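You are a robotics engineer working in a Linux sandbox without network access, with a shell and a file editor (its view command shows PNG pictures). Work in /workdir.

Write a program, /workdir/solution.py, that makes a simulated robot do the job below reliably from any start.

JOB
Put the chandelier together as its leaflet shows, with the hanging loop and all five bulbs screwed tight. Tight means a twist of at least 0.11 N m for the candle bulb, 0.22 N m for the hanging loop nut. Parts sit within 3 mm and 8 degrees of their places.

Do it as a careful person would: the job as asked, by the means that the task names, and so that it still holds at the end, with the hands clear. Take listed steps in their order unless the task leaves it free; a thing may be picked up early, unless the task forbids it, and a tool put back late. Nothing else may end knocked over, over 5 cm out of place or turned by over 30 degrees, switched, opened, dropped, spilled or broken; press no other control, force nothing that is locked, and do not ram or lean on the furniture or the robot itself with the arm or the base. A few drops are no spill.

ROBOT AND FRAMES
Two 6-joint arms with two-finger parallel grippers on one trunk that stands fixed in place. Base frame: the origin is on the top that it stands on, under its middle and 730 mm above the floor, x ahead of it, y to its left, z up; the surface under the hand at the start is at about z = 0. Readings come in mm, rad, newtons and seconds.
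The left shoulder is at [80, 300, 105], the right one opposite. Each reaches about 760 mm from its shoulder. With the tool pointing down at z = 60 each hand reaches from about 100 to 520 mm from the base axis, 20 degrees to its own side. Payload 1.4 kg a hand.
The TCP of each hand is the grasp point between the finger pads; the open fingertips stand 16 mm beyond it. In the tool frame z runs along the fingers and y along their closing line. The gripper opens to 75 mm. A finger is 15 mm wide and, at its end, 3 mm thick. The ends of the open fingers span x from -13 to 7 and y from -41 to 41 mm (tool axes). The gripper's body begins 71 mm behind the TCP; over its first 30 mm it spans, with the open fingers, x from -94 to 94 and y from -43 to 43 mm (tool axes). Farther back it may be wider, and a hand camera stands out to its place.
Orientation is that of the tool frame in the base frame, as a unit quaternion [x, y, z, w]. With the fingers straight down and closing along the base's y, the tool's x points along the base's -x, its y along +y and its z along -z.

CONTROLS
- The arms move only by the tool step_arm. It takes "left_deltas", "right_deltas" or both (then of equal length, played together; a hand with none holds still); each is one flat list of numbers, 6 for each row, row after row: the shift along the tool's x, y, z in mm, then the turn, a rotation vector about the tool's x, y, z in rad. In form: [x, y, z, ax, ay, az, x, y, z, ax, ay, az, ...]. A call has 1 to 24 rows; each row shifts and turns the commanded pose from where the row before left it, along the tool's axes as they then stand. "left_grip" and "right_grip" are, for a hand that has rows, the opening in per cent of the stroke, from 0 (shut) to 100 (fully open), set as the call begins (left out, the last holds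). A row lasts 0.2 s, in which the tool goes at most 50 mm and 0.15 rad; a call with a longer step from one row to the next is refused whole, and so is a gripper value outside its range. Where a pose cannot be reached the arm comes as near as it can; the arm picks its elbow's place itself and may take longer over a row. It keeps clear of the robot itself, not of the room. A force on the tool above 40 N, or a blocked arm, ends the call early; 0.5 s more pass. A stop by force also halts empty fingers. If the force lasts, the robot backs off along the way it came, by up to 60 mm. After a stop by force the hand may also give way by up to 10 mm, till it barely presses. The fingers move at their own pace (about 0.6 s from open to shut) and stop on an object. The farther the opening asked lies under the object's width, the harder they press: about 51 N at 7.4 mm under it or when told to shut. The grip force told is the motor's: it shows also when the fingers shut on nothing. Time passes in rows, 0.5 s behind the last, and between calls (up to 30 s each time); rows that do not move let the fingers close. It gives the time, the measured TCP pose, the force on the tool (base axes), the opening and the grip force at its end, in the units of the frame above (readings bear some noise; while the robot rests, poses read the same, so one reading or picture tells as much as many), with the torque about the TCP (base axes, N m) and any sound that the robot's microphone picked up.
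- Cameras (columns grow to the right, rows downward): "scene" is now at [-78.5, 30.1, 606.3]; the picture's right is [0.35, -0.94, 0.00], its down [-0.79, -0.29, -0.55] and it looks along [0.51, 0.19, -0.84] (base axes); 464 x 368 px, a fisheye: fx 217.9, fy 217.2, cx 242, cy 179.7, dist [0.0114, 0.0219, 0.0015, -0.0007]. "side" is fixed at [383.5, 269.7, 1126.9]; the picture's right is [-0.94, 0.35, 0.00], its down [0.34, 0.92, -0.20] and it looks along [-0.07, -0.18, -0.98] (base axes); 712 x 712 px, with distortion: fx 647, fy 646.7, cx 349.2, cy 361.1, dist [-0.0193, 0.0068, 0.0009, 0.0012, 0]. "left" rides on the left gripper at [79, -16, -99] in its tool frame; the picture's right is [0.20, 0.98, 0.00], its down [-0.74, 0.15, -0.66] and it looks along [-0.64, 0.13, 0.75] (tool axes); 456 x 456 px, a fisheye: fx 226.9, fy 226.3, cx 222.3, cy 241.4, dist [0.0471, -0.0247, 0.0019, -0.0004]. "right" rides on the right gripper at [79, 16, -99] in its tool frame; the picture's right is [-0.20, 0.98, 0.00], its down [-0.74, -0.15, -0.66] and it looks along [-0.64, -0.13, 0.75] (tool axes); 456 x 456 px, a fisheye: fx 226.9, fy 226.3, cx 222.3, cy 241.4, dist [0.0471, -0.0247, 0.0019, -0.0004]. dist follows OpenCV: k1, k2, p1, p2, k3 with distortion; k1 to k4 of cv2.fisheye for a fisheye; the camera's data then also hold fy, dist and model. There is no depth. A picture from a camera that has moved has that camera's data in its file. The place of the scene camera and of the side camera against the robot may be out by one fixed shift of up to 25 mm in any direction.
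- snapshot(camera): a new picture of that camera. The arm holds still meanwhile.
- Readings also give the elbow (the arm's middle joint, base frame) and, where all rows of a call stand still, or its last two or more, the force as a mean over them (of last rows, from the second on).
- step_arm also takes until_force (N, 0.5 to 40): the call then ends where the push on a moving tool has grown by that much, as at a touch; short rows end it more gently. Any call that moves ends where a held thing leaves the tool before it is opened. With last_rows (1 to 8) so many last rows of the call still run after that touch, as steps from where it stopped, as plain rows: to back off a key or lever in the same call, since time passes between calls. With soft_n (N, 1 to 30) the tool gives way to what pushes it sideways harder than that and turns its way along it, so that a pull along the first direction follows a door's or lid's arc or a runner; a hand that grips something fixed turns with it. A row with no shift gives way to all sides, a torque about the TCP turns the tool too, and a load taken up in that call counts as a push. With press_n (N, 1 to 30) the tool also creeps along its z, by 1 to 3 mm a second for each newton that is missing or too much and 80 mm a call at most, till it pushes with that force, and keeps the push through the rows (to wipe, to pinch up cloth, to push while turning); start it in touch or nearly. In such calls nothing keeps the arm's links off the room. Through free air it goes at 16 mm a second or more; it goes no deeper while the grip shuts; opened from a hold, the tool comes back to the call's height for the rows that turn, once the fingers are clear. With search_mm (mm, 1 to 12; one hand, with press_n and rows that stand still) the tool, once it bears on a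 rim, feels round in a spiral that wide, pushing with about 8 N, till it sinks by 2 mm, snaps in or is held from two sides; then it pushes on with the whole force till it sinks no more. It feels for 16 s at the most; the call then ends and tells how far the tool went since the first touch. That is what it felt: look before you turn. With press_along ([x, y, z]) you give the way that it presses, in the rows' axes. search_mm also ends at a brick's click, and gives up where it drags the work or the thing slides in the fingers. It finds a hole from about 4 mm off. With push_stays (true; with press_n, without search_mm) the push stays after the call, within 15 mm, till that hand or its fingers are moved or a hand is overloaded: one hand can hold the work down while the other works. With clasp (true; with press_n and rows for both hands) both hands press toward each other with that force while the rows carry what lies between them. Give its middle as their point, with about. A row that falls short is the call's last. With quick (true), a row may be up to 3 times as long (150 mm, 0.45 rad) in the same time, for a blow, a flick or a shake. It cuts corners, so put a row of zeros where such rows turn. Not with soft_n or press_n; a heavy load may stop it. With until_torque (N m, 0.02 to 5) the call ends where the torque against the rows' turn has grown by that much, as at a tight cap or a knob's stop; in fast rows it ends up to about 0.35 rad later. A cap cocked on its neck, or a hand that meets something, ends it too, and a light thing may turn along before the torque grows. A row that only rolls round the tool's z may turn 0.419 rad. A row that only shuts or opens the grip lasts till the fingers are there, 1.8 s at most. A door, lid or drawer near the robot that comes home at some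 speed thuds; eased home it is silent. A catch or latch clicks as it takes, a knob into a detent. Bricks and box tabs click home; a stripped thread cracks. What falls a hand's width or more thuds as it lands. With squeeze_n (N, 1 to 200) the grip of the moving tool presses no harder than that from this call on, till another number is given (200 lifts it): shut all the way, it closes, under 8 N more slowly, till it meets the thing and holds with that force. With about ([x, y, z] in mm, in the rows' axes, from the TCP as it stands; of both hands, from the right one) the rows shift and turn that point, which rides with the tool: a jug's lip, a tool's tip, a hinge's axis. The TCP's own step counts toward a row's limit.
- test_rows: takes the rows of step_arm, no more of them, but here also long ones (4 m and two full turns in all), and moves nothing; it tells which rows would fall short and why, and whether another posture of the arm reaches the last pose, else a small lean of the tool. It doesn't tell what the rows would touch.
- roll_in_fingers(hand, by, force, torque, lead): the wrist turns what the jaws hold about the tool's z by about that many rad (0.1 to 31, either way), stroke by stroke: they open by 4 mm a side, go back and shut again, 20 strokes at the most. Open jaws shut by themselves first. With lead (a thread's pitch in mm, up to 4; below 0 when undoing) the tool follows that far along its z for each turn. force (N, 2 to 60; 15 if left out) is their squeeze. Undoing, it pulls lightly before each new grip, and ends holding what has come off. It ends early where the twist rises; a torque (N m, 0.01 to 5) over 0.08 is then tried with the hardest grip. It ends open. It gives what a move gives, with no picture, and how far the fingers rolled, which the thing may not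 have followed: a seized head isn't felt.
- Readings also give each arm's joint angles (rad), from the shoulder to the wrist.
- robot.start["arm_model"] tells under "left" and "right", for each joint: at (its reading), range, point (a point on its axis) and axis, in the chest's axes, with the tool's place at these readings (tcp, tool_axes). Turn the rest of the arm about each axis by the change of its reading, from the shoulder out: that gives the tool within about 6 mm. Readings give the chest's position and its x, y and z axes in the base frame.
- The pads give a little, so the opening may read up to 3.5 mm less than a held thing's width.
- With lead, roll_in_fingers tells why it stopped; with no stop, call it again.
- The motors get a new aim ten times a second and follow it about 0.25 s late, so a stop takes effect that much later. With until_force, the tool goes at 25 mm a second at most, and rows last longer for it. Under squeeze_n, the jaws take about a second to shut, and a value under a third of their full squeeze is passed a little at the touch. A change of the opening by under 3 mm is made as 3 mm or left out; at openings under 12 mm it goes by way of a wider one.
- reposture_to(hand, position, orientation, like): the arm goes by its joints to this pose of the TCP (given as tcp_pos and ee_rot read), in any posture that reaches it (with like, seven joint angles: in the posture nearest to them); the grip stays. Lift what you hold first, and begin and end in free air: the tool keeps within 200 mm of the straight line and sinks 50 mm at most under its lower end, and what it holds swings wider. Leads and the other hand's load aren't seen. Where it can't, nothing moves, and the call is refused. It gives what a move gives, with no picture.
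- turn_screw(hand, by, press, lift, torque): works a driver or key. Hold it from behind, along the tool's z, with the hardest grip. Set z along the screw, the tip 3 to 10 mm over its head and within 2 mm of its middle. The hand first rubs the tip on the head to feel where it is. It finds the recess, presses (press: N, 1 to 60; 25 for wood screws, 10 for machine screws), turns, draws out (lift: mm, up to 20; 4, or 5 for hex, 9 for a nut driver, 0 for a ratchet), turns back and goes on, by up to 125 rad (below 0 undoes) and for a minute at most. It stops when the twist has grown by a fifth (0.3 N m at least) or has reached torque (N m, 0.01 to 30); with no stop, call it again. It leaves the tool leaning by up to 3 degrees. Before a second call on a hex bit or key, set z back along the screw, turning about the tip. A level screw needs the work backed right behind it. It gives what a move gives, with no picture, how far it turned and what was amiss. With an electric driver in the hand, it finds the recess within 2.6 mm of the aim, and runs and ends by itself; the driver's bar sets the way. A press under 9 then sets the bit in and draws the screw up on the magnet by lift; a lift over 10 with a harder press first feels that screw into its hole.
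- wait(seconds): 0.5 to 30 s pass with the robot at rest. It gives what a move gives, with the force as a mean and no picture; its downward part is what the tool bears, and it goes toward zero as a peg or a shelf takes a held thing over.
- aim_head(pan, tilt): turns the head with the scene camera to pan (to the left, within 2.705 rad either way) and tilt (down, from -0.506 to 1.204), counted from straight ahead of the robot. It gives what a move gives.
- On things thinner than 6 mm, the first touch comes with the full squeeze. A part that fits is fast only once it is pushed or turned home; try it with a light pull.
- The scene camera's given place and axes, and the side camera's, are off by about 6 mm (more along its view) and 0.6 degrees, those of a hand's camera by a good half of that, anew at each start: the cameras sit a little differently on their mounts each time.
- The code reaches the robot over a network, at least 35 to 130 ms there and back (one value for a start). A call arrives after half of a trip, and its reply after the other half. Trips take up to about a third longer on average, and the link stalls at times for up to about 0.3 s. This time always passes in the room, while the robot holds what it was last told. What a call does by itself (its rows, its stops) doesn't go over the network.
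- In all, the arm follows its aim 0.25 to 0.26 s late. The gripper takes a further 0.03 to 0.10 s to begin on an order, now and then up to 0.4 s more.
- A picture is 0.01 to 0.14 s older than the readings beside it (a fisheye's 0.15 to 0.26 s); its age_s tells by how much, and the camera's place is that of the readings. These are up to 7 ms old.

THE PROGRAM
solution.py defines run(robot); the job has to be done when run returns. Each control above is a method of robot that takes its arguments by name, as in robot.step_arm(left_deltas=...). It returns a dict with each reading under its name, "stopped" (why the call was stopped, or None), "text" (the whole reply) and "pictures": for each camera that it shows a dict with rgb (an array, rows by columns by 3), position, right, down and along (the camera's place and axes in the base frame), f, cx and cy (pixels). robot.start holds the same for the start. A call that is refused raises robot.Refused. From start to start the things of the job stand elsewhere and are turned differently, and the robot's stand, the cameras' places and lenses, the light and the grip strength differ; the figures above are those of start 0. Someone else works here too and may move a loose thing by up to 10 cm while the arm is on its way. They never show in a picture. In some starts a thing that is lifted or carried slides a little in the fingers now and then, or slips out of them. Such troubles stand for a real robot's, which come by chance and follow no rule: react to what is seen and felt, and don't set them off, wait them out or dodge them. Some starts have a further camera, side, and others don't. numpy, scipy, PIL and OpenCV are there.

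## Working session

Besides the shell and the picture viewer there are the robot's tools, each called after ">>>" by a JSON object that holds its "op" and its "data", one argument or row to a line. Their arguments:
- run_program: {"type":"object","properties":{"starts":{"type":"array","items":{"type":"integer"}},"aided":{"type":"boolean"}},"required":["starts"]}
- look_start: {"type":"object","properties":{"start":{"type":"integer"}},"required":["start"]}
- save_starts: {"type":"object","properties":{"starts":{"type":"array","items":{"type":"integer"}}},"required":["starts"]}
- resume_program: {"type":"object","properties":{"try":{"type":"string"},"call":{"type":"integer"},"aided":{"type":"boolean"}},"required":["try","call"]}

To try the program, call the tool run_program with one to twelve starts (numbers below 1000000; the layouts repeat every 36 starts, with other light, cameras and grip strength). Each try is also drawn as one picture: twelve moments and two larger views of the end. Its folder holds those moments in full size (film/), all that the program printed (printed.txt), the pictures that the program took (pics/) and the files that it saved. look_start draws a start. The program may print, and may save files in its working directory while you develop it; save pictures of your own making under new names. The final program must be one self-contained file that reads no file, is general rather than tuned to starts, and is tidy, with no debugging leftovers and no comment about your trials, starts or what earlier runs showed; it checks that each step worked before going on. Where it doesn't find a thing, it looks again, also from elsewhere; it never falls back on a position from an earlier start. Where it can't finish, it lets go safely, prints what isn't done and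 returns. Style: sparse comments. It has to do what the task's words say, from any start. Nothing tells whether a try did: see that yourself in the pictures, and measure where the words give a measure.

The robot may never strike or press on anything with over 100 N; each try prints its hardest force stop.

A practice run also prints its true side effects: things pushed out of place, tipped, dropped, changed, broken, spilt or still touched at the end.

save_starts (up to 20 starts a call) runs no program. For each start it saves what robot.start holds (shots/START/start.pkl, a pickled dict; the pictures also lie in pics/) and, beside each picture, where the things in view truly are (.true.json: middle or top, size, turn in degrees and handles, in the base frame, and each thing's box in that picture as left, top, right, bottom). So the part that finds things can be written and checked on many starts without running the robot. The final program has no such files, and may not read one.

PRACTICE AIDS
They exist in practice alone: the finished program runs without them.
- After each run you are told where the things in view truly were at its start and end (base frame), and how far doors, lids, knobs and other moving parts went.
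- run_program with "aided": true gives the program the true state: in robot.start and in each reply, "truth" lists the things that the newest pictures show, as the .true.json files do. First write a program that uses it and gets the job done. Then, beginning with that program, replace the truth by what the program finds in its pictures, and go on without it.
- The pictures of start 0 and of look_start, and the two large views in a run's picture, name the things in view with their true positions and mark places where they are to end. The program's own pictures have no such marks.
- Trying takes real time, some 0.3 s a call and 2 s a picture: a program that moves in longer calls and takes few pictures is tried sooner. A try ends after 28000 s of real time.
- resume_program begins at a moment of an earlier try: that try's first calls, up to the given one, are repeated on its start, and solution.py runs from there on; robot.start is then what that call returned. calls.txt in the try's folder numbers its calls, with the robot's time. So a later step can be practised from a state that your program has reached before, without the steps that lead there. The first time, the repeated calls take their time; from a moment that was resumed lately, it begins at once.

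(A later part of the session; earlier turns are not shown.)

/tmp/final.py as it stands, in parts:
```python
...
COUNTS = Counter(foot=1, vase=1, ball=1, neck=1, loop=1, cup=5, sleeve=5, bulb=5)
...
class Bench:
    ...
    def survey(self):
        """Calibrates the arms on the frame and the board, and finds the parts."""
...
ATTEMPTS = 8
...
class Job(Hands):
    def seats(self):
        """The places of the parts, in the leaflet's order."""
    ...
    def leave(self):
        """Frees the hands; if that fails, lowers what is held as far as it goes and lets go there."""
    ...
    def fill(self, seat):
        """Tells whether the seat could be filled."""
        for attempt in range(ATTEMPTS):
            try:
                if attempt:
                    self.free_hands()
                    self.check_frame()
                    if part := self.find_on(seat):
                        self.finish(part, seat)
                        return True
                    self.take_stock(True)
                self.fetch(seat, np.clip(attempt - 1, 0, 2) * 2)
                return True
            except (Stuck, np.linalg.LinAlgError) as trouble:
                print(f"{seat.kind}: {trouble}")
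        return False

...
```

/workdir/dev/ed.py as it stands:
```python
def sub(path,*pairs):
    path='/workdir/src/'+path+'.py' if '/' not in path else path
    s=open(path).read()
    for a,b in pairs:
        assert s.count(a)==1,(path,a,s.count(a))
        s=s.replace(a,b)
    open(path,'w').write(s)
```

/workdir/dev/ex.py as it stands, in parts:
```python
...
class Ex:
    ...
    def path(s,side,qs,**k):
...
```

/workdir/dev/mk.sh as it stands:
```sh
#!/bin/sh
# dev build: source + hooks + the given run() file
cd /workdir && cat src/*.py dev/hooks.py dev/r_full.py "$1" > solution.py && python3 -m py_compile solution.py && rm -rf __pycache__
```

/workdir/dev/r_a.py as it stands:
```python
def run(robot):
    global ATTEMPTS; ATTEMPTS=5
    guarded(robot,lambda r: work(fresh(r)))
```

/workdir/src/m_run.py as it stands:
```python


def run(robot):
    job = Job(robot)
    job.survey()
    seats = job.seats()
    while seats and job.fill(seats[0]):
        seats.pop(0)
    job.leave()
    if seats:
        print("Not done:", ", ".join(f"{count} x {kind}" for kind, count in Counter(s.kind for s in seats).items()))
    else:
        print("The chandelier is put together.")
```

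```bash
cd /workdir && cat src/h_plan.py src/k_plan.py
```

```text
# ---------------------------------------------------------------- choosing grips

# Per kind: the squeeze, and where the pads may close on it (height, width there, cost).
HOLDS = {"foot": (30, [(7, 54, 0)]), "vase": (20, [(15, 43.8, 0)]), "ball": (15, [(17, 38.4, 0)]),
         "neck": (22, [(6.5, 32, 0)]), "loop": (32, [(RING_HEIGHT, 37.2, 0), (12, 25.8, 0), (6, 25.8, 0.3)]),
         "cup": (10, [(9.5, 52, 0)]), "sleeve": (9, [(12, 25, 0), (28, 25, 0), (44, 25, 0)]),
         "bulb": (18, [(43, 35, 0), (34, 34.4, 0.8), (52, 34, 0.8)])}
PADS = [((-4, 0, 2), 0), ((-1.5, 0, 8), 0.3), ((2, 0, 12.5), 0.9), ((1.5, 0, 15), 3)]
TILTS = np.radians(np.arange(-180, 180, 7.5))
HEADING_STEP = np.pi / 18
HEADINGS = turn(2, np.arange(36) * HEADING_STEP)
HOVER, WIDE, NARROW = 9.0, 16.0, 8.0

# Per screwed kind: how far above home its thread takes and tightening may begin, and its lead per rad.
# Then the height of the grip for turning; and for tightening the squeeze, how far the hand bears down to
# keep the frame from turning along, and the moment to be read, which includes the joints' friction.
Thread = namedtuple("Thread", "start near lead grip squeeze press tight")
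THREADS = {"bulb": Thread(7.6, 1.2, 0.38, 43, 30, 0, 0.38), "loop": Thread(6, 0.7, 0.24, 19, 50, 8, 0.52)}


def hold_at(height, tilt, pad=PADS[0][0]):
    """The tool's pose in a part's frame, with the pads at this height on its axis."""
    return tool_pose((0, 0, height), 0, tilt) @ shift(-np.array(pad))


class Grips:
    """The ways to hold a kind of part, and the cost of taking each from every side of its axis."""

    def __init__(self, kind):
        self.squeeze, places = HOLDS[kind]
        ways = [(hold_at(h, tilt, pad), width, cost + extra)
                for (h, width, cost), (pad, extra), tilt in itertools.product(places, PADS, TILTS)]
        if kind == "loop":
            ring = shift(0, 0, RING_HEIGHT)
            ways += [(ring @ turn(0, skew) @ inverse(ring) @ hold, width, cost + 0.8)
                     for hold, width, cost in ways if width > 30 and 0 < cost < 1 for skew in (-0.6, -0.3, 0.3, 0.6)]
        ways = [w for w in ways if self.is_clean(kind, *w[:2])]
        self.poses, self.widths, self.costs = map(np.array, zip(*ways))
        self.side_costs = np.zeros((len(ways), len(HEADINGS)))
        for costs, (hold, width, _) in zip(self.side_costs, ways if kind == "loop" else []):
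            all_round = width < 30 and all(self.is_clean(kind, R @ hold, width) for R in HEADINGS[3:18:3])
            costs[np.arange(36) % 18 > 0] = 2 if all_round else np.inf

    @staticmethod
    def is_clean(kind, hold, width):
        """Whether the fingers touch the part nowhere else."""
        points = apply(inverse(hold), SKINS[kind])
        return min(t.distance(points).min() for t in hand_things(EYE, width + 5)) > 1


def widened(width, extra):
    return np.minimum(width + extra, STROKE)


GRIPS = {kind: Grips(kind) for kind in SHAPES}


def effort(arm, tools, things, opening, wanted=True):
    """The cost of each tool pose: infinite if out of reach or blocked, nought if there is room to spare."""
    cost = np.full(tools.shape[:-2], np.inf)
    for value in np.unique(opening):
        ok = wanted & (opening == value) & (cost > 0)
        balls = hand_balls(arm.side, value)
        ok[ok] = (tools[ok][:, 2] @ np.insert(balls[:, :3], 3, 1, axis=1).T - balls[:, 3]).min(1) > -1.5
        qs, room = arm.joints(tools[ok])
        ok[ok] = room > 0.04
        qs, room = qs[room > 0.04], room[room > 0.04]
        gap = arm.clearance(qs, things, value)
        cramped = np.maximum(7 - gap, 0) ** 2 / 8
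        strained = np.maximum(0.22 - room, 0) ** 2 * 100 + qs[:, 4:] ** 2 @ [0.15, 0.06]
        strained += np.maximum(-0.6 - qs[:, 2], 0) ** 2 * 25
        strained += np.maximum(-SIDES[arm.side] * qs[:, 0] - 1.15, 0) ** 2 * 70
        strained += sum(5 * np.exp(-((qs - q) ** 2).sum(1) / 0.15) for q in arm.shunned)
        cost[ok] = np.where(gap > 0.8, cramped + strained, np.inf)
    return cost


def flips(kind, pose):
    """The poses that look just like this one."""
    middle = shift(SHAPES[kind].centre)
    return [pose] + [pose @ middle @ FLIP @ inverse(middle)] * (kind in ("sleeve", "ball"))


class Seat:
    """Where a part goes: its pose on a base when home, and how far above that it first meets the base."""

    def __init__(self, kind, base, local, depth=0.0):
        self.kind, self.base, self.local, self.depth = kind, base, local, depth
        self.screwed = kind in THREADS and base.kind == "frame"
        self.sides = ~GRIPS[kind].side_costs.any(0) | (local[2, 2] > 0.9)

    def pose(self, height=0.0):
        return shift(0, 0, height) @ self.base.pose @ self.local

    @property
    def mouth(self):
        return self.pose(self.depth)

    def spin(self, part):
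        local = inverse(self.pose()) @ part.pose
        return np.arctan2(local[1, 0], local[0, 0])


def swing_counts(free):
    """For each heading, how many steps the tool can turn clockwise from it."""
    count, run = np.zeros(free.shape, int), free
    for k in range(1, free.shape[-1] // 2 + 4):
        run = run & np.roll(free, k, -1)
        count += run
    return count


def seat_efforts(arm, seat, holds, widths, things, wanted=True):
    """For each hold and heading: the cost of putting the part on, and the height at which to let go."""
    opening = widened(np.max(widths), NARROW)
    turned = HEADINGS @ holds[:, None]
    cost = effort(arm, seat.pose(seat.depth + HOVER) @ turned, things, opening, wanted & seat.sides)
    if seat.screwed:
        start = THREADS[seat.kind].start
        lower = effort(arm, seat.pose(start) @ turned, things, opening, cost < np.inf)
        swing = swing_counts(lower < 4)
        short = np.where(swing > 1, np.maximum(10 - swing, 0) ** 2 / 10 + 6 * (swing < 3), np.inf)
        return np.maximum(cost, lower) + short, np.full(cost.shape, start)
    best, release = np.full(cost.shape, np.inf), np.zeros(cost.shape)
    for height in np.linspace(max(seat.depth - 12, 0), 0, int(seat.depth / 12) + 1):
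        cost = np.maximum(cost, effort(arm, seat.pose(height) @ turned, things, opening, cost < best))
        total = cost + (height / 25) ** 2
        release[total < best] = height
        best = np.minimum(best, total)
    return best, release


def pick_efforts(arm, kind, pose, things, wanted):
    """For each grip and side: the cost of taking the part so, and the opening to come with."""
    grips = GRIPS[kind]
    tools = pose @ HEADINGS @ grips.poses[:, None]
    openings = [widened(grips.widths[:, None], extra) for extra in (WIDE, NARROW)]
    wanted = wanted[:, None] & (grips.side_costs < np.inf)
    wide = effort(arm, tools, things, openings[0], wanted)
    narrow = effort(arm, tools, things, openings[1], wanted & (wide > 1.5))
    return np.minimum(wide, narrow) + grips.costs[:, None] + grips.side_costs, np.where(wide <= narrow, *openings)


def way_out(arm, tool, things, opening, cargo=(), lengths=(6, 14, 26, 42)):
    """The direction in which the tool best leaves this pose, and the room on that way."""
    back = -tool[:3, 2]
    ways = np.vstack([UP, unit(UP + back), back, *(unit(HEADINGS[::3, :3, 0] + UP * rise) for rise in (1.7, 0.35))])
    qs, room = arm.joints(shift(ways[:, None] * np.array(lengths)[:, None]) @ tool)
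    gap = arm.clearance(qs, things, opening, cargo).reshape(room.shape)
    gap = np.where(room > 0.02, np.minimum(gap, 5), -9).min(1)
    best = (gap - 0.02 * np.arange(len(ways))).argmax()
    return ways[best], gap[best]


class Pick:
    """A way to get at a part that is taken to have this pose, and the seat it is to go to or the push to give it."""

    def __init__(self, cost, arm, part, pose, hold, width, opening, seat, push=None):
        self.cost, self.arm, self.part, self.pose = cost, arm, part, pose
        self.hold, self.width, self.opening, self.seat, self.push = hold, width, opening, seat, push

    def find_ways(self, things):
        """Works out the ways in and out; tells whether there are any."""
        tool, kind = self.pose @ self.hold, self.part.kind
        self.way_in, room_in = way_out(self.arm, tool, things, self.opening)
        others = [t for t in things if t is not self.part]
        self.way_up, room_up = way_out(self.arm, tool, others, self.width, apply(inverse(self.hold), SKINS[kind]))
        return room_in > 0.3 and (room_up > -1 or not self.seat)


def cheapest(picks):
    return min(filter(None, picks), key=lambda p: p.cost, default=None)


def best_pick(arm, part, seat, things, onward):
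    """The cheapest pick, given the onward cost of each grip; None if there is none."""
    grips, options = GRIPS[part.kind], []
    for pose in flips(part.kind, part.pose):
        cost, opening = pick_efforts(arm, part.kind, pose, things, onward < np.inf)
        cost += onward[:, None]
        for g, side in zip(*np.unravel_index(np.argsort(cost, None)[:12], cost.shape)):
            if cost[g, side] < np.inf:
                hold = HEADINGS[side] @ grips.poses[g]
                options.append(Pick(cost[g, side], arm, part, pose, hold, grips.widths[g], opening[g, side], seat))
    return next((p for p in sorted(options, key=lambda p: p.cost) if p.find_ways(things)), None)


def vantage(arm, target, across, things, ranges=(170, 230, 300), rises=(0.15, 0.5)):
    """A tool pose from which the camera sees the target well, looking along the level direction across."""
    bearing, far, rise, aside, tilt = np.array(list(itertools.product(
        np.arange(24) * np.pi / 12, ranges, rises, (-0.6, 0, 0.6), (0.25, 0.55, 0.85)))).T
    eyes = target + far[:, None] * unit(np.stack([-np.cos(bearing), -np.sin(bearing), rise], 1))
    tools = tool_pose(eyes, bearing + aside, tilt) @ shift(-arm.mount[:3, 3])
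    tools = np.concatenate([arm.tool[None], tools])
    qs, room = arm.joints(tools)
    cameras = tools @ arm.mount
    sight = target - cameras[:, :3, 3]
    cost = norm(sight, axis=1) / (abs(unit(sight[:, :2]) @ across[:2]) + 0.01) + 25 * abs(qs - arm.posture).max(1)
    cost[0] *= 0.8
    ok = np.flatnonzero((room > 0.06) & (angle_between(sight, cameras[:, :3, 2]) < 0.8))
    ok = ok[arm.clearance(qs[ok], things, STROKE) > 18]
    probes = target + np.outer([-22, -8, 6, 20], UP) + np.outer([10, -10, 10, -10], np.cross(UP, across))
    best = (np.inf, None)
    for k in ok[np.argsort(cost[ok])]:
        if cost[k] > best[0]:
            break
        eye = cameras[k, :3, 3]
        near = probes + 32 * unit(eye - probes)
        hidden = np.any([t.hides(near, eye, -2) for t in things + hand_things(tools[k], STROKE)], 0)
        best = min(best, (cost[k] * (1 + 2 * hidden.mean()), k), key=lambda b: b[0])
    return None if best[1] is None else tools[best[1]]


# ---------------------------------------------------------------- what to take next

EASY, DETOUR, CRAMPED = 4.5, 2.5, 7.0


class Planner:
    """Works out the next pick toward filling a seat."""

    def __init__(self, bench):
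        self.bench, self.arms, self.things = bench, list(bench.arms.values()), bench.things()

    def without(self, part):
        return [t for t in self.things if t is not part]

    def rests(self, part, shun=None):
        """Free places to put a part down, in each way that it can rest."""
        board, things = self.bench.board, self.without(part)
        spots = np.mgrid[180:561:20, -500:501:20, :1].reshape(3, -1).T.astype(float)
        high = on_board(board, spots, -45)
        spots[high, 2] = BOARD_TOP
        spots = spots[high | ~on_board(board, spots, 55) & on_board(board, spots, (200, 0))]
        others = [t for t in things + [shun] * bool(shun) if t.kind != "slab"]
        room = np.min([t.distance(spots + h * UP) for t in others for h in (10, 60)], 0)
        room = np.minimum(room, 110) - 0.02 * norm(spots - part.centre, axis=1)
        out = []
        for _ in range(8):
            spot = spots[room.argmax()]
            if room.max() < 50:
                break
            room[norm(spots - spot, axis=1) < 110] = 0
            for T, headings in attitudes(part.kind, part.axis[2] < -0.5):
                count = 12 if T[2, 2] < 0.5 else min(len(headings), 4)
                out += [Seat(part.kind, board, inverse(board.pose) @ shift(spot) @ R @ T)
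                        for R in turn(2, np.arange(count) * (np.pi / 6 if count > 4 else np.pi / 4))]
        if part.kind == "bulb":
            holders = [Seat("bulb", board, shift(x, y, HOLDER_TOP - 11), 11) for x, y in PEGS[0][1]]
            out += [seat for seat in holders if all(t.distance(seat.pose(25)[:3, 3]) > 25 for t in self.bench.loose)]
        return out

    @staticmethod
    def taking(arm, kind, pose, things, onward):
        """The cost of each grip on a part at this pose, with what follows."""
        costs = [pick_efforts(arm, kind, T, things, onward < np.inf)[0].min(1) for T in flips(kind, pose)]
        return np.min(costs, 0) + onward

    def first_grips(self, part, things):
        return {arm: self.taking(arm, part.kind, part.pose, things, 0 * GRIPS[part.kind].costs) for arm in self.arms}

    def relay(self, part, onwards=None, shun=None):
        """The best way to put a part down elsewhere, given what each grip will cost from there."""
        kind, things, grips = part.kind, self.without(part), GRIPS[part.kind]
        first, options = self.first_grips(part, self.things), []
        for rest in self.rests(part, shun) if min(map(min, first.values())) < np.inf else []:
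            lying = things + [Thing(part.shape, rest.pose())]
            later = min(self.taking(arm, kind, rest.pose(), lying, onward).min()
                        for arm, onward in onwards.items()) if onwards else 0
            for arm, cost in first.items():
                if later + cost.min() < min((o[0] for o in options), default=np.inf) + 1:
                    placing = seat_efforts(arm, rest, grips.poses, grips.widths, things, cost[:, None] < np.inf)[0]
                    placing = placing.min(1) + later + 0.5 * (rest.local[2, 2] < 0.5)
                    options.append(((cost + placing).min(), arm, rest, placing))
        for cost, arm, rest, placing in sorted(options, key=lambda o: o[0])[:6]:
            if cost < np.inf and (pick := best_pick(arm, part, rest, self.things, placing)):
                pick.cost += DETOUR
                return pick
        return None

    def blocker(self, part):
        """The neighbour that is most in the way of gripping a part, if any is."""
        gaps = {t: t.distance(apply(part.pose, SKINS[part.kind])).min() for t in self.bench.loose if t is not part}
        near = sorted((t for t in gaps if gaps[t] < 80), key=gaps.get)
        if self.hardship(part, near) > self.hardship(part) - 3:
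            return None
        return min(near, key=lambda t: self.hardship(part, [t]))

    def shove(self, part):
        """The best way to push a part into the open with the shut fingers."""
        things, points, steps = self.without(part), apply(part.pose, SKINS[part.kind]), np.array([0, 8, 18, 30, 45])
        low, high, options = points[:, 2].min(), points[:, 2].max(), []
        walls = [t for t in things if t.kind != "slab" or low < BOARD_TOP / 2]
        leans = tool_pose((0, 0, 0), np.arange(12)[:, None] * np.pi / 6, np.radians([-40, -20, 0, 20, 40]))
        for way in HEADINGS[::2, :3, 0]:
            rooms = [min(t.distance(points + step * way).min() for t in walls) for step in steps]
            over = on_board(self.bench.board, points + steps[-1] * way)
            if min(rooms) < min(rooms[0], 0) - 1 or rooms[-1] < 8 or over.any() != over.all():
                continue
            pushed = Thing(part.shape, shift(steps[-1] * way) @ part.pose, part.kind)
            later = self.hardship(pushed, [part]) + sum(max(130 - g.distance(pushed.centre), 0) for g in GUARDS) / 12
            for height in (low + 6, min(high - 6, low + 20)):
                upper = points[points[:, 2] > height + 2] * [1, 1, 0]
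                rel = upper - upper.mean(0)
                back = np.max(-rel @ way - norm(np.cross(rel, way), axis=1) ** 2 / 20) + 8
                tips = upper.mean(0) + height * UP + np.outer(1.15 * steps - back, way)
                tools = shift(tips)[:, None] @ leans.reshape(-1, 4, 4) @ shift(0, 0, -16)
                for arm in self.arms:
                    cost = effort(arm, tools[0], self.things, 0)
                    cost += effort(arm, tools, things, 0, cost < np.inf).max(0)
                    cost = cost / 4 + later + (height - low) / 20
                    hold = inverse(part.pose) @ tools[0, cost.argmin()]
                    options.append(Pick(cost.min(), arm, part, part.pose, hold, 0, 0, None, tips[-1] - tips[0]))
        options.sort(key=lambda p: p.cost)
        return next((p for p in options if p.cost < np.inf and p.find_ways(self.things)), None)

    def hardship(self, part, gone=()):
        """The cost of the easiest grip on a part."""
        return min(30, *map(min, self.first_grips(part, [t for t in self.things if t not in gone]).values()))

    def choose(self, seat, detours, scatter):
        """A pick for this seat; or, if that isn't easy, one that makes it easier. None if there is none."""
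        parts, grips = [p for p in self.bench.loose if p.kind == seat.kind], GRIPS[seat.kind]
        onwards = {arm: seat_efforts(arm, seat, grips.poses, grips.widths, self.things)[0].min(1)
                   + RANDOM.uniform(0, scatter, len(grips.poses)) for arm in self.arms}
        easy = min(map(min, onwards.values())) + EASY
        if easy == np.inf:
            return None
        best = cheapest(best_pick(arm, part, seat, self.things, onwards[arm]) for arm in self.arms for part in parts)
        if best and (best.cost < easy or not detours):
            return best
        for part in sorted(parts, key=self.hardship):
            best = cheapest([best, self.relay(part, onwards)])
            if best and best.cost < easy + DETOUR:
                return best
        for part in [best.part] if best else parts:
            if (other := self.blocker(part)) and (pick := self.relay(other, shun=part)):
                return pick if not best or pick.cost + 2 < best.cost else best
            if detours and self.hardship(part) > CRAMPED and (pick := self.shove(part)):
                return pick
        return best
```

```bash
cd /workdir && cat dev/ed.py && grep -n "mounted" src/*.py
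```

```text
def sub(path,*pairs):
    path='/workdir/src/'+path+'.py' if '/' not in path else path
    s=open(path).read()
    for a,b in pairs:
        assert s.count(a)==1,(path,a,s.count(a))
        s=s.replace(a,b)
    open(path,'w').write(s)
src/e_model.py:85:        self.landmarks, self.last, self.mounted = [], {}, {}
src/e_model.py:99:        for base, riders in ((self.frame, self.mounted), (self.board, self.jig)):
src/e_model.py:188:        others = [t for t in (*tracked, *self.mounted, *others) if t is not self.board]
src/i_bench.py:40:        out = self.robot_things + self.furniture + self.loose + self.guesses + list(self.est.mounted)
src/i_bench.py:214:        return COUNTS - Counter(part.kind for part in (*self.loose, *self.est.mounted))
src/i_bench.py:239:        known = [self.frame, *self.furniture, *self.est.mounted]
src/j_hands.py:244:        del est.mounted[part]
src/j_hands.py:255:        self.est.mounted[part] = seat.local @ turn(2, seat.spin(part))
```

```bash
cd /workdir && cat src/e_model.py src/f_search.py
```

```text
# ---------------------------------------------------------------- what the arms truly do

ZERO, SAG, PLAY, BASE, MOUNT, LOCAL = (slice(6 * i, 6 * i + 6) for i in range(6))
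USUAL_ERRORS = np.r_[[0] * 6, 0, 1, 2, 6, 13, 20, -3.5, -1, -0.6, -1.6, -2, -2, 0, 0, 0, 0, -10, 0, [0] * 12] / 1000
ERROR_SPREAD = np.r_[0.018, 0.015, 0.022, 0.035, 0.04, 0.05, 1e-5, 0.001, 0.003, 0.005, 0.008, 0.02, [0.001] * 6,
                     2.5, 2.5, 2.5, [0.009] * 3, 3, 3, 8, [0.006] * 3, 0.001, 0.001, 0.0012, 0.002, 0.002, 0.002]
MASSES = [(1, 1.3, (0, 0, 132)), (2, 1.0, (122, 0, 30)), (3, 0.45, (0, 0, -44)), (4, 0.35, (0, 0, 0)),
          (5, 0.75, (-9, 0, -76))]


def load(side, q):
    """The torque of gravity on each joint, in N m."""
    poses = link_poses(side, q)
    torque = np.zeros(6)
    for link, mass, centre in MASSES:
        for j in range(link + 1):
            arm = apply(poses[link], centre) - poses[j][:3, 3]
            torque[j] += np.cross(arm, -0.00981 * mass * UP) @ poses[j][:3, AXES[j]]
    return torque


def about(pivot, point):
    """Converts a shift of pivot and a turn about it into those of point."""
    out = np.eye(6)
    out[:3, 3:] = np.cross(point - pivot, np.eye(3))
    return out


class ArmModel:
    """Maps joint readings to true poses, given the arm's errors."""

    def __init__(self, side, mount):
        self.side, self.told_mount = side, mount
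        self.errors = USUAL_ERRORS.copy()
        self.q, self.strain, self.opening = np.zeros(6), np.zeros(6), 75.0

    @property
    def base(self):
        pivot = shift(shoulder(self.side) * [1, 1, 0])
        return pivot @ twist(self.errors[BASE]) @ inverse(pivot)

    @property
    def mount(self):
        return self.told_mount @ twist(self.errors[MOUNT])

    @property
    def posture(self):
        """The true joint angles."""
        return self.q + self.deviation(self.q, self.strain)

    @property
    def tool(self):
        return self.base @ forward(self.side, self.posture)

    def deviation(self, q, strain):
        e = self.errors
        return e[ZERO] + e[SAG] * load(self.side, q) + e[PLAY] * strain + e[LOCAL]

    def joints(self, tool):
        return solve_joints(self.side, inverse(self.base) @ tool, self.errors[ZERO])

    def rates(self, point):
        """How a point that rides on the tool shifts and turns with each error."""
        J = about(forward(self.side, self.q)[:3, 3], point) @ jacobian(self.side, self.q)
        return np.hstack([J, J * load(self.side, self.q), J * self.strain,
                          about(shoulder(self.side) * [1, 1, 0], point), np.zeros((6, 6)), J])

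    def body(self, q=None, margin=0.0):
        """The arm as things."""
        poses = self.base @ np.array(link_poses(self.side, self.posture if q is None else q))
        placed = [(UPPER_ARM, poses[1]), (FOREARM, poses[2] @ turn(1, 1.331)), (WRIST, poses[3]),
                  (CAMERA, poses[6] @ shift(camera_place(self.side) * [0, 1, 0]))]
        return [Thing(*p, margin=margin) for p in placed] + hand_things(poses[6], self.opening, margin)


class Estimate:
    """A Kalman filter over both arms' errors and the poses of the frame, the board and one part."""
    PLACES = {"left": slice(0, 36), "right": slice(36, 72), "frame": slice(72, 75), "board": slice(75, 78),
              "part": slice(78, 84)}
    SIZE = 84

    def __init__(self, models):
        self.models = models
        self.frame, self.board = Thing(FRAME, EYE, "frame", 1.5), Thing(BOARD, EYE, "board")
        self.landmarks, self.last, self.mounted = [], {}, {}
        self.jig = {Thing(shape, T, *(("peg", 0.0) if k else ("slab", -1.5))): T
                    for k, (shape, T, _) in enumerate(BOARD.members)}
        self.part, self.holder, self.anchor = None, None, EYE
        self.cov = np.diag(np.r_[ERROR_SPREAD, ERROR_SPREAD, [1, 1, 0.01] * 2, np.ones(6)] ** 2)
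        self.set(np.r_[USUAL_ERRORS, USUAL_ERRORS, np.zeros(12)])

    def set(self, x=None):
        self.x = self.x if x is None else x
        for side, model in self.models.items():
            model.errors = self.x[self.PLACES[side]]
        for thing in (self.frame, self.board):
            u, v, yaw = self.x[self.PLACES[thing.kind]]
            thing.pose = shift(u, v, BOARD_TOP) @ turn(2, yaw)
        for base, riders in ((self.frame, self.mounted), (self.board, self.jig)):
            for thing, place in riders.items():
                thing.pose = base.pose @ place
        if self.part:
            self.part.pose = self.carrier() @ moved(self.part, self.anchor, self.x[self.PLACES["part"]])

    def carrier(self):
        if self.holder in self.models:
            return self.models[self.holder].tool
        return self.frame.pose if self.holder else EYE

    def find_mount(self, side, view):
        """Finds from the fingers' silhouettes how a camera sits on its hand."""
        model, k = self.models[side], np.arange(self.SIZE)[self.PLACES[side]][MOUNT]
        hand = hand_things(EYE, model.opening)

        def terms_at(x, reach, spacing):
            view.pose, terms = model.told_mount @ twist(x), []
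            for finger in hand[:2]:
                edges = Edges(view, finger, reach, hand, spacing)
                edges.crease |= finger.hides(view.eye + 2.5 * (edges.points + edges.normals - view.eye), view.eye, -0.2)
                edges.strength[edges.crease] = 0
                terms.append((edges, -edges.rates(view.eye) @ np.kron(np.eye(2), view.pose[:3, :3])))
            return terms

        fit = max((Fit(terms_at, self.cov[np.ix_(k, k)], 30, 0.15) for _ in range(3)), key=Fit.support)
        self.x[k], self.cov[np.ix_(k, k)] = fit.x, np.linalg.inv(fit.info)
        self.set()

    def doubt_arm(self, side, times):
        k = np.arange(self.SIZE)[self.PLACES[side]][LOCAL]
        self.cov[k, k] += (times * ERROR_SPREAD[LOCAL]) ** 2

    def put(self, thing, place, mm):
        self.x[self.PLACES[thing.kind]] = place
        self.set()
        self.doubt(thing, mm)
        if thing not in self.landmarks:
            self.landmarks.append(thing)

    def doubt(self, thing, mm):
        """Allows for a landmark having moved by about so much."""
        k = self.PLACES[thing.kind]
        self.cov[k, k] += np.diag([mm, mm, mm / (150 if thing is self.frame else 400)]) ** 2

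    def follow(self, part, holder=None, mm=2.0, rad=0.06):
        """Tracks this part from now on: at rest, in a hand or on the frame."""
        k = self.PLACES["part"]
        self.part, self.holder = part, holder
        self.x[k] = self.cov[k] = self.cov[:, k] = 0
        self.cov[k, k] = np.eye(6) * 1e-8
        if part:
            self.anchor = inverse(self.carrier()) @ part.pose
            self.doubt_part(mm, rad)

    def doubt_part(self, mm, rad):
        k = self.PLACES["part"]
        self.cov[k, k] += freedom(self.part.kind, inverse(self.carrier()) @ self.part.pose, mm, rad)

    def travel(self, side):
        """The part of an arm's error that depends on its posture fades as it moves."""
        q = self.models[side].q
        keep = np.exp(-norm(q - self.last.get(side, q)) / 0.6 - 0.03)
        self.last[side] = q
        k = np.arange(self.SIZE)[self.PLACES[side]][LOCAL]
        self.x[k] *= keep
        self.cov[k] *= keep
        self.cov[:, k] *= keep
        self.cov[k, k] += (1 - keep ** 2) * ERROR_SPREAD[LOCAL] ** 2
        self.set()

    def pose_view(self, view):
        model = self.models[view.side]
        tool = model.tool
        view.pose = tool @ model.mount
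        view.blockers = hand_things(tool, model.opening) + view.other_arm

    def part_rates(self):
        rates = np.zeros((6, self.SIZE))
        rates[:, self.PLACES["part"]] = np.kron(np.eye(2), self.carrier()[:3, :3])
        if self.holder in self.models:
            rates[:, self.PLACES[self.holder]] = self.models[self.holder].rates(self.part.centre)
        elif self.holder:
            rates[:, self.PLACES["frame"]] = about(self.frame.pose[:3, 3], self.part.centre)[:, [0, 1, 5]]
        return rates

    def terms(self, view, others, reach, spacing):
        self.pose_view(view)
        arm, tracked = self.PLACES[view.side], self.landmarks + [self.part] * bool(self.part)
        others = [t for t in (*tracked, *self.mounted, *others) if t is not self.board]
        camera = np.zeros((6, self.SIZE))
        camera[:, arm] = self.models[view.side].rates(view.eye)
        camera[:, arm][:, MOUNT] = np.kron(np.eye(2), view.pose[:3, :3])
        terms = []
        for thing in tracked:
            edges = Edges(view, thing, reach, others + list(self.jig) * (thing is self.part), spacing)
            rates = -edges.rates(view.eye) @ camera
            if thing is self.part:
                rates += edges.rates(thing.centre) @ self.part_rates()
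            else:
                rates[:, self.PLACES[thing.kind]] = edges.rates(thing.pose[:3, 3])[:, [0, 1, 5]]
            terms.append((edges, rates))
        return terms

    def trial(self, view, others=()):
        """Fits the landmarks and the part to a picture, without taking the result over."""
        start, cov = self.x.copy(), self.cov

        def terms_at(x, reach, spacing):
            self.set(start + x)
            return self.terms(view, others, reach, spacing)

        spreads = [np.percentile(((r @ cov) * r).sum(1), 80) for e, r in terms_at(0, 0.5, 12) if e.count]
        fit = Fit(terms_at, cov, np.clip(2.5 * np.sqrt(max(spreads, default=0)) + 1.5, 2.5, 24), 0.5)
        self.set(start)
        self.pose_view(view)
        return fit

    def accept(self, view, fit):
        self.set(self.x + fit.x)
        cov = np.linalg.inv(fit.info)
        self.cov = (cov + cov.T) / 2
        self.pose_view(view)


# ---------------------------------------------------------------- finding things

CELL = 3.0
CORNER = np.array([-30.0, -720.0])
CELLS = (288, 480)
LEVELS = np.arange(6.0, 67, BOARD_TOP)
SURE, LIKELY = 0.4, 0.25
RESTING_TILTS = {"vase": [0, 1.87], "ball": [0, 1.571], "sleeve": [0, 1.571], "bulb": [1.6], "loop": [0, 1.84]}


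def plan_points(z, stride=1):
    i, j = (np.mgrid[:CELLS[0]:stride, :CELLS[1]:stride] + (stride - 1) / 2) * CELL
    return np.stack([i + CORNER[0], j + CORNER[1], np.full(i.shape, z)], -1)


class Plan:
    """Level slices through the scene, on which the views vote with the colours they see."""

    def __init__(self, views, levels, others=()):
        self.views, self.levels, self.maps, self.cache = views, levels, [], {}
        middle = plan_points(np.mean(levels), 6)
        self.weights = []
        for view in views:
            near = norm(middle - view.eye, axis=-1)
            seen = near < 750
            seen[seen] = view.sees(middle[seen], others)
            weight = cv2.erode(seen * (view.eye[2] / near * 300 / near) ** 2, np.ones((2, 2)))
            self.weights.append(cv2.resize(weight.astype(np.float32), CELLS[::-1]))
            self.maps.append([view.project(plan_points(z, 4)).astype(np.float32) for z in levels])

    def slices(self, finishes):
        key = tuple(finishes)
        if key not in self.cache:
            total = np.zeros((len(self.levels), *CELLS), np.float32)
            for view, weight, maps in zip(self.views, self.weights, self.maps):
                chance = view.chance(finishes)
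                for layer, pixels in zip(total, maps):
                    layer += weight * cv2.remap(chance, cv2.resize(pixels, CELLS[::-1]), None, cv2.INTER_LINEAR)
            self.cache[key] = total / (sum(self.weights) + 0.05)
        return self.cache[key]

    def vote(self, shape, finishes, attitude, yaws, band=(5, 13)):
        """How well the shape, so posed and turned by the best of yaws, fits at each cell; and that yaw."""
        n = int((shape.radius + norm(apply(attitude, shape.centre)[:2]) + band[1]) / CELL)
        grid = np.mgrid[-n:n + 1, -n:n + 1, :1].transpose(3, 1, 2, 0) * CELL
        d = shape.distance(apply(inverse(attitude), grid + self.levels[:, None, None, None] * UP))
        inside, around = d < 1.5, (d > band[0]) & (d < band[1])
        kernels = (inside / max(inside.sum(), 1) - around / around.sum()).astype(np.float32)
        best, which = np.full(CELLS, -1, np.float32), np.zeros(CELLS, np.float32)
        for yaw in yaws:
            spin = cv2.getRotationMatrix2D((n, n), np.degrees(yaw), 1)
            score = sum(cv2.filter2D(layer, -1, cv2.warpAffine(k, spin, k.shape), borderType=cv2.BORDER_CONSTANT)
                        for layer, k in zip(self.slices(finishes), kernels) if k.any())
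            which[score > best] = yaw
            best = np.maximum(best, score)
        return best, which

    def best_place(self, shape, finishes, z, yaws, allowed=True, band=(5, 13)):
        score, yaw = self.vote(shape, finishes, shift(0, 0, z), yaws, band)
        cell = np.unravel_index((score * allowed).argmax(), CELLS)
        return np.r_[CORNER + np.multiply(cell, CELL), yaw[cell]]


def attitudes(kind, tumbled):
    """The ways a part can rest on a level top, each with the headings worth trying."""
    headings = np.arange(16) * np.pi / 8
    tilts = RESTING_TILTS.get(kind, [0])
    if tumbled:
        tilts = tilts + [np.pi] * (kind == "vase") + [1.571, np.pi] * (FINISHES[kind] == [BRASS])
    out = []
    for tilt in tilts:
        T = turn(1, tilt)
        low = apply(T, SKINS[kind])[:, 2].min()
        count = 16 if np.sin(tilt) > 0.5 and kind not in ("ball", "sleeve") else 1
        count = 8 if (kind, tilt) in (("loop", 0), ("sleeve", 1.571)) else count
        out.append((shift(-apply(T, SHAPES[kind].centre) * [1, 1, 0] - UP * low) @ T, headings[:count]))
    return out


def all_attitudes(part):
    """The part's pose with its axis in all directions."""
    rise = np.linspace(1, 0 if part.kind == "ball" else -1, 40)
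    axes = np.stack([np.sqrt(1 - rise ** 2) * f(2.4 * np.arange(40)) for f in (np.cos, np.sin)] + [rise], 1)
    return [along(part.centre, axis) @ turn(2, np.pi / 2) @ shift(-part.shape.centre) for axis in axes]


def on_board(board, points, margin=0.0):
    return (abs(apply(inverse(board.pose), points)[..., :2]) < BOARD_SIZE + margin).all(-1)


def peaks(score, least, count):
    top = (score >= cv2.dilate(score, np.ones((9, 9)))) & (score > least)
    cells = np.argwhere(top)[np.argsort(-score[top])]
    return [tuple(c) for c in cells[:count]]


def candidates(plan, board, kind, allowed, count, tumbled):
    """Likely poses of parts of one kind: for each spot, one pose per attitude, the best first."""
    high = on_board(board, plan_points(0))
    scores, yaws, poses = [], [], []
    for T, headings in attitudes(kind, tumbled):
        low, up = (plan.vote(SHAPES[kind], FINISHES[kind], shift(0, 0, z) @ T, headings) for z in (0, BOARD_TOP))
        scores.append(np.where(high, up[0], low[0]))
        yaws.append(np.where(high, up[1], low[1]))
        poses.append(T)
    out = []
    for i, j in peaks(np.max(scores, 0) * allowed, 0.06, count):
        found = []
        for score, yaw, T in zip(scores, yaws, poses):
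            i0, j0 = max(i - 4, 0), max(j - 4, 0)
            window = score[i0:i + 5, j0:j + 5]
            cell = tuple(np.add(np.unravel_index(window.argmax(), window.shape), (i0, j0)))
            place = shift(*(CORNER + np.multiply(cell, CELL)), BOARD_TOP * high[cell])
            found.append((float(score[cell]), place @ turn(2, yaw[cell]) @ T))
        out.append(sorted(found, key=lambda f: -f[0]))
    return out


def freedom(kind, pose, mm, rad):
    """Covariance of a part's pose; a turn about its own axis matters only for the loop."""
    across = np.eye(3) - (0 if kind == "loop" else 0.97) * np.outer(pose[:3, 2], pose[:3, 2])
    cov = np.diag(np.r_[np.ones(3) * mm, np.ones(3) * rad]) ** 2
    cov[3:, 3:] = across @ cov[3:, 3:] @ across
    return cov


def moved(thing, pose, x):
    """The pose after a shift and a turn about the thing's centre."""
    middle = shift(thing.shape.centre)
    return nudged(pose @ middle, x) @ inverse(middle)


def fit_thing(thing, views, others, cov, reach):
    start = thing.pose

    def terms_at(x, reach, spacing):
        thing.pose = moved(thing, start, x)
        edges = [Edges(view, thing, reach, others, spacing) for view in views]
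        return [(e, e.rates(thing.centre)) for e in edges]

    fit = Fit(terms_at, cov, reach, 0.5)
    thing.pose = moved(thing, start, fit.x)
    return fit


def coloured(thing, views, others=()):
    """The share of a part that shows its own colour."""
    points, shares = apply(thing.pose, SKINS[thing.kind][::2]), []
    for view in views:
        pixels = view.project(points[view.sees(points, [o for o in others if o is not thing])]).round().astype(int)
        shares += list(view.chances[FINISHES[thing.kind][0], pixels[:, 1], pixels[:, 0]] / 255)
    return np.mean(shares) if shares else 0.0


def nearest_views(views, point, others, count):
    probes = point + np.r_[np.eye(3), -np.eye(3)] * 12
    share = np.array([v.sees(probes, others).mean() / norm(v.eye - point) for v in views])
    return [views[i] for i in np.argsort(-share)[:count] if share[i] > 0]


def is_apart(part, things):
    return all(norm(t.centre - part.centre) > 20 and t.distance(part.centre) > 4 for t in things)


def find_parts(views, board, wanted, known, tumbled, least):
    """Finds up to the wanted number of each kind, beside the known things. Also gives the guesses that fell short."""
    plan = Plan(views, LEVELS, known)
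    allowed = cv2.blur(plan.slices([PLY, PINE])[0], (25, 25)) > 0.25
    jig = [Thing(shape, board.pose @ T) for shape, T, _ in BOARD.members]
    parts, doubtful, guesses = [], [], []
    for kind in wanted:
        alike = sum(count for other, count in COUNTS.items() if FINISHES[other] == FINISHES[kind])
        spots = candidates(plan, board, kind, allowed, alike + 4, tumbled)
        guesses += [(spot[0][0], kind, [T for vote, T in spot if vote > 0.5 * spot[0][0]]) for spot in spots]

    def is_wanted(part):
        return sum(t.kind == part.kind for t in parts) < wanted[part.kind] and is_apart(part, known + parts)

    for x, y in PEGS[3][1]:
        cup = Thing(SHAPES["cup"], board.pose @ shift(x, y, 8), "cup")
        if is_wanted(cup) and coloured(cup, nearest_views(views, cup.centre, known, 4), known) > 0.42:
            parts.append(cup)
    for vote, kind, poses in sorted(guesses, key=lambda g: -g[0]):
        part, others = Thing(SHAPES[kind], poses[0], kind), known + parts + jig
        if not is_wanted(part) or not (near := nearest_views(views, part.centre, others, 4)):
            continue
        if kind in ("bulb", "vase"):
            poses += [moved(part, T, np.r_[0, 0, 0, 0, 0, np.pi]) for T in poses if T[2, 2] < 0.5]
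        sight = unit((part.centre - np.mean([view.eye for view in near], 0)) * [1, 1, 0])
        score, part = best_fit(kind, poses, near, others)
        if score < SURE:
            poses = [part.pose] + [shift(d * sight) @ T for d in (-24, -12, 12) for T in poses]
            score, part = best_fit(kind, poses, near, others)
        note("guess", kind, vote, score, part.centre)
        if score > least and is_wanted(part):
            swap_ends(part, near, others)
            parts.append(part)
        elif score + vote / 2 > 0.22:
            doubtful.append((score + vote / 2, part))
    return parts, [part for _, part in sorted(doubtful, key=lambda d: -d[0]) if is_wanted(part)]


def find_leaflet(views, others):
    front = box((0, -210, 0), (24, 210, 12), PAPER)
    plan = Plan(views, np.array([8.0]), others)
    x, y, yaw = plan.best_place(front, [GLASS, CREAM], 0, np.linspace(-0.6, 0.6, 25), plan_points(0)[..., 0] > 450)
    leaflet = Thing(LEAFLET, shift(x, y, 0) @ turn(2, yaw), "leaflet")
    cov = np.diag([12, 20, 0.1, 1e-3, 1e-3, 0.04]) ** 2
    fit_thing(leaflet, nearest_views(views, leaflet.centre, others, 3), others, cov, 12)
    return leaflet


def best_fit(kind, poses, views, others):
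    """The best score of a part that is fitted from each of these poses, and that part."""
    results = []
    for pose in poses:
        part = Thing(SHAPES[kind], pose, kind)
        wide = np.clip(1500 / min((norm(v.eye - part.centre) for v in views), default=500), 7, 12)
        for mm, rad, reach in ((4, 0.3 if FINISHES[kind] == [BRASS] else 0.2, wide), (1.5, 0.12, 2.5)):
            fit = fit_thing(part, views, others, freedom(kind, part.pose, mm, rad), reach)
        results.append((fit.support()[0] * np.sqrt(coloured(part, views, others)), part))
    return max(results, key=lambda r: r[0] * bore_bonus(r[1], views, others))


def score_at(part, views, others):
    """The score of a part as it is posed."""
    fit = fit_thing(Thing(part.shape, part.pose), views, others, freedom(part.kind, part.pose, 0.05, 1e-3), 2.5)
    return fit.support()[0] * np.sqrt(coloured(part, views, others))


def bore_bonus(part, views, others):
    """From 1 to 2, the darker than its rim the bore of a column part looks."""
    bonus, circle = 1, turn(2, np.arange(12) * np.pi / 6)[:, :3, 0]
    for view in views if part.kind in COLUMN else []:
        end = UP * (part.axis @ (view.eye - part.centre) > 0) * 2 * part.shape.centre[2]
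        points = apply(part.pose, np.r_[2.5 * circle, 7.2 * circle] + end)
        if view.sees(points, others).all() and not part.hides(points, view.eye).any():
            bore, rim = np.log(view.sample(view.project(points)).sum(1) + 0.01).reshape(2, -1)
            bonus += np.clip(np.median(rim) - bore.mean(), 0, 1) / len(views)
    return bonus


def swap_ends(part, views, others):
    """Turns a bulb's pose end for end if its outline and its dark cap speak for that. Tells whether it did."""
    def lightness(view, points):
        return np.median(np.log(view.sample(view.project(points)).sum(1) + 0.01))

    def tried(pose):
        score, bulb = best_fit("bulb", [pose], views, others)
        for view, (height, sign) in itertools.product(views, ((5, 1), (79, -1))):
            end = apply(bulb.pose, np.outer(height + np.array([-2, 0, 2]), UP))
            if view.sees(end + 10 * unit(view.eye - end), [*others, bulb]).all():
                dark = lightness(view, apply(bulb.pose, SKINS["bulb"])) - lightness(view, end)
                score *= np.exp(0.4 * sign * (np.clip(dark, 0, 1) - 0.5) / len(views))
        return score, bulb.pose

    if part.kind != "bulb":
        return False
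    (score, _), (rival, pose) = tried(part.pose), tried(part.pose @ shift(2 * part.shape.centre) @ FLIP)
    note("ends", score, rival, part.centre)
    if rival > 1.1 * score:
        part.pose = pose
    return part.pose is pose


def make_out(part, views, others):
    """Like best_fit, from all the ways in which a part may rest on the table or the others, about where it is."""
    near, middle = [t for t in others if t.distance(part.centre) < 80], shift(part.shape.centre)

    def gap(pose):
        points = apply(pose, SKINS[part.kind])
        return min([points[:, 2].min(), *(t.distance(points).min() for t in near)])

    def tried(pose):
        for _ in range(3):
            pose = shift(0, 0, -np.clip(gap(pose), -5, 5)) @ pose
        score, found = best_fit(part.kind, [pose], views, others)
        score *= bore_bonus(found, views, others)
        misfit = gap(found.pose)
        return score / (1 + (max(abs(misfit) - 2, 0) / (4 if misfit < 0 else 10)) ** 2), found

    results = [tried(pose) for pose in [part.pose] + all_attitudes(part)]
    for scatter in (1, 2, 1, 2, 1):
        results.sort(key=lambda r: -r[0])
        poses = [found.pose @ middle @ flip @ inverse(middle) for _, found in results[:3] for flip in (EYE, FLIP) * 2]
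        results += [tried(moved(part, pose, scatter * RANDOM.normal(0, [2] * 3 + [0.1] * 3))) for pose in poses]
    return max(results, key=lambda r: r[0])


def slides(part, tool):
    """Poses to which a held part may have slid and swung between the pads."""
    local = inverse(tool) @ part.pose
    pads = shift(local[:3, 3] + local[:3, 2] * ((8 * UP - local[:3, 3]) @ local[:3, 2]))
    moves = shift(RANDOM.normal(0, (4, 0, 4), (25, 3))) @ turn(1, np.linspace(-0.9, 0.9, 25))
    if part.kind == "loop":
        moves = np.array([*moves, *map(twist, RANDOM.normal(0, (2, 0, 2, 0.3, 0.2, 0.3), (25, 6)))])
    return [part.pose, *(tool @ pads @ moves @ inverse(pads) @ local)]
```

```bash
cd /workdir && cp -r src src_34 && python3 - <<'E'
import sys; sys.path.insert(0,'dev')
from ed import sub
sub('l_job',('''        """Tells whether the seat could be filled."""
        for attempt in range(ATTEMPTS):
            try:
                if attempt:
                    self.leave()
''','''        """Tells whether the seat could be filled."""
        mounted = dict(self.est.mounted)
        for attempt in range(ATTEMPTS):
            try:
                if attempt:
                    self.leave()
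                    self.est.mounted = dict(mounted)
'''))
open('src/m_run.py','w').write('''

def run(robot):
    job = Job(robot)
    left = Counter(COUNTS)
    try:
        job.survey()
        left -= Counter(seat.kind for seat in itertools.takewhile(job.fill, job.seats()))
    except Stuck as trouble:
        print(trouble)
    job.leave()
    if left:
        print("Not done:", ", ".join(f"{count} x {kind}" for kind, count in left.items()))
    else:
        print("The chandelier is put together.")
''')
E
grep -n "COUNTS =" src/*.py; python3 dev/final.py /tmp/final.py && sh dev/mk.sh dev/r_a.py
```

```text
src/c_parts.py:36:COUNTS = Counter(foot=1, vase=1, ball=1, neck=1, loop=1, cup=5, sleeve=5, bulb=5)
unused ['__call__']
slices {'layer'}
undefined {'refusal', 'trouble'}
2574 lines; long: []
```

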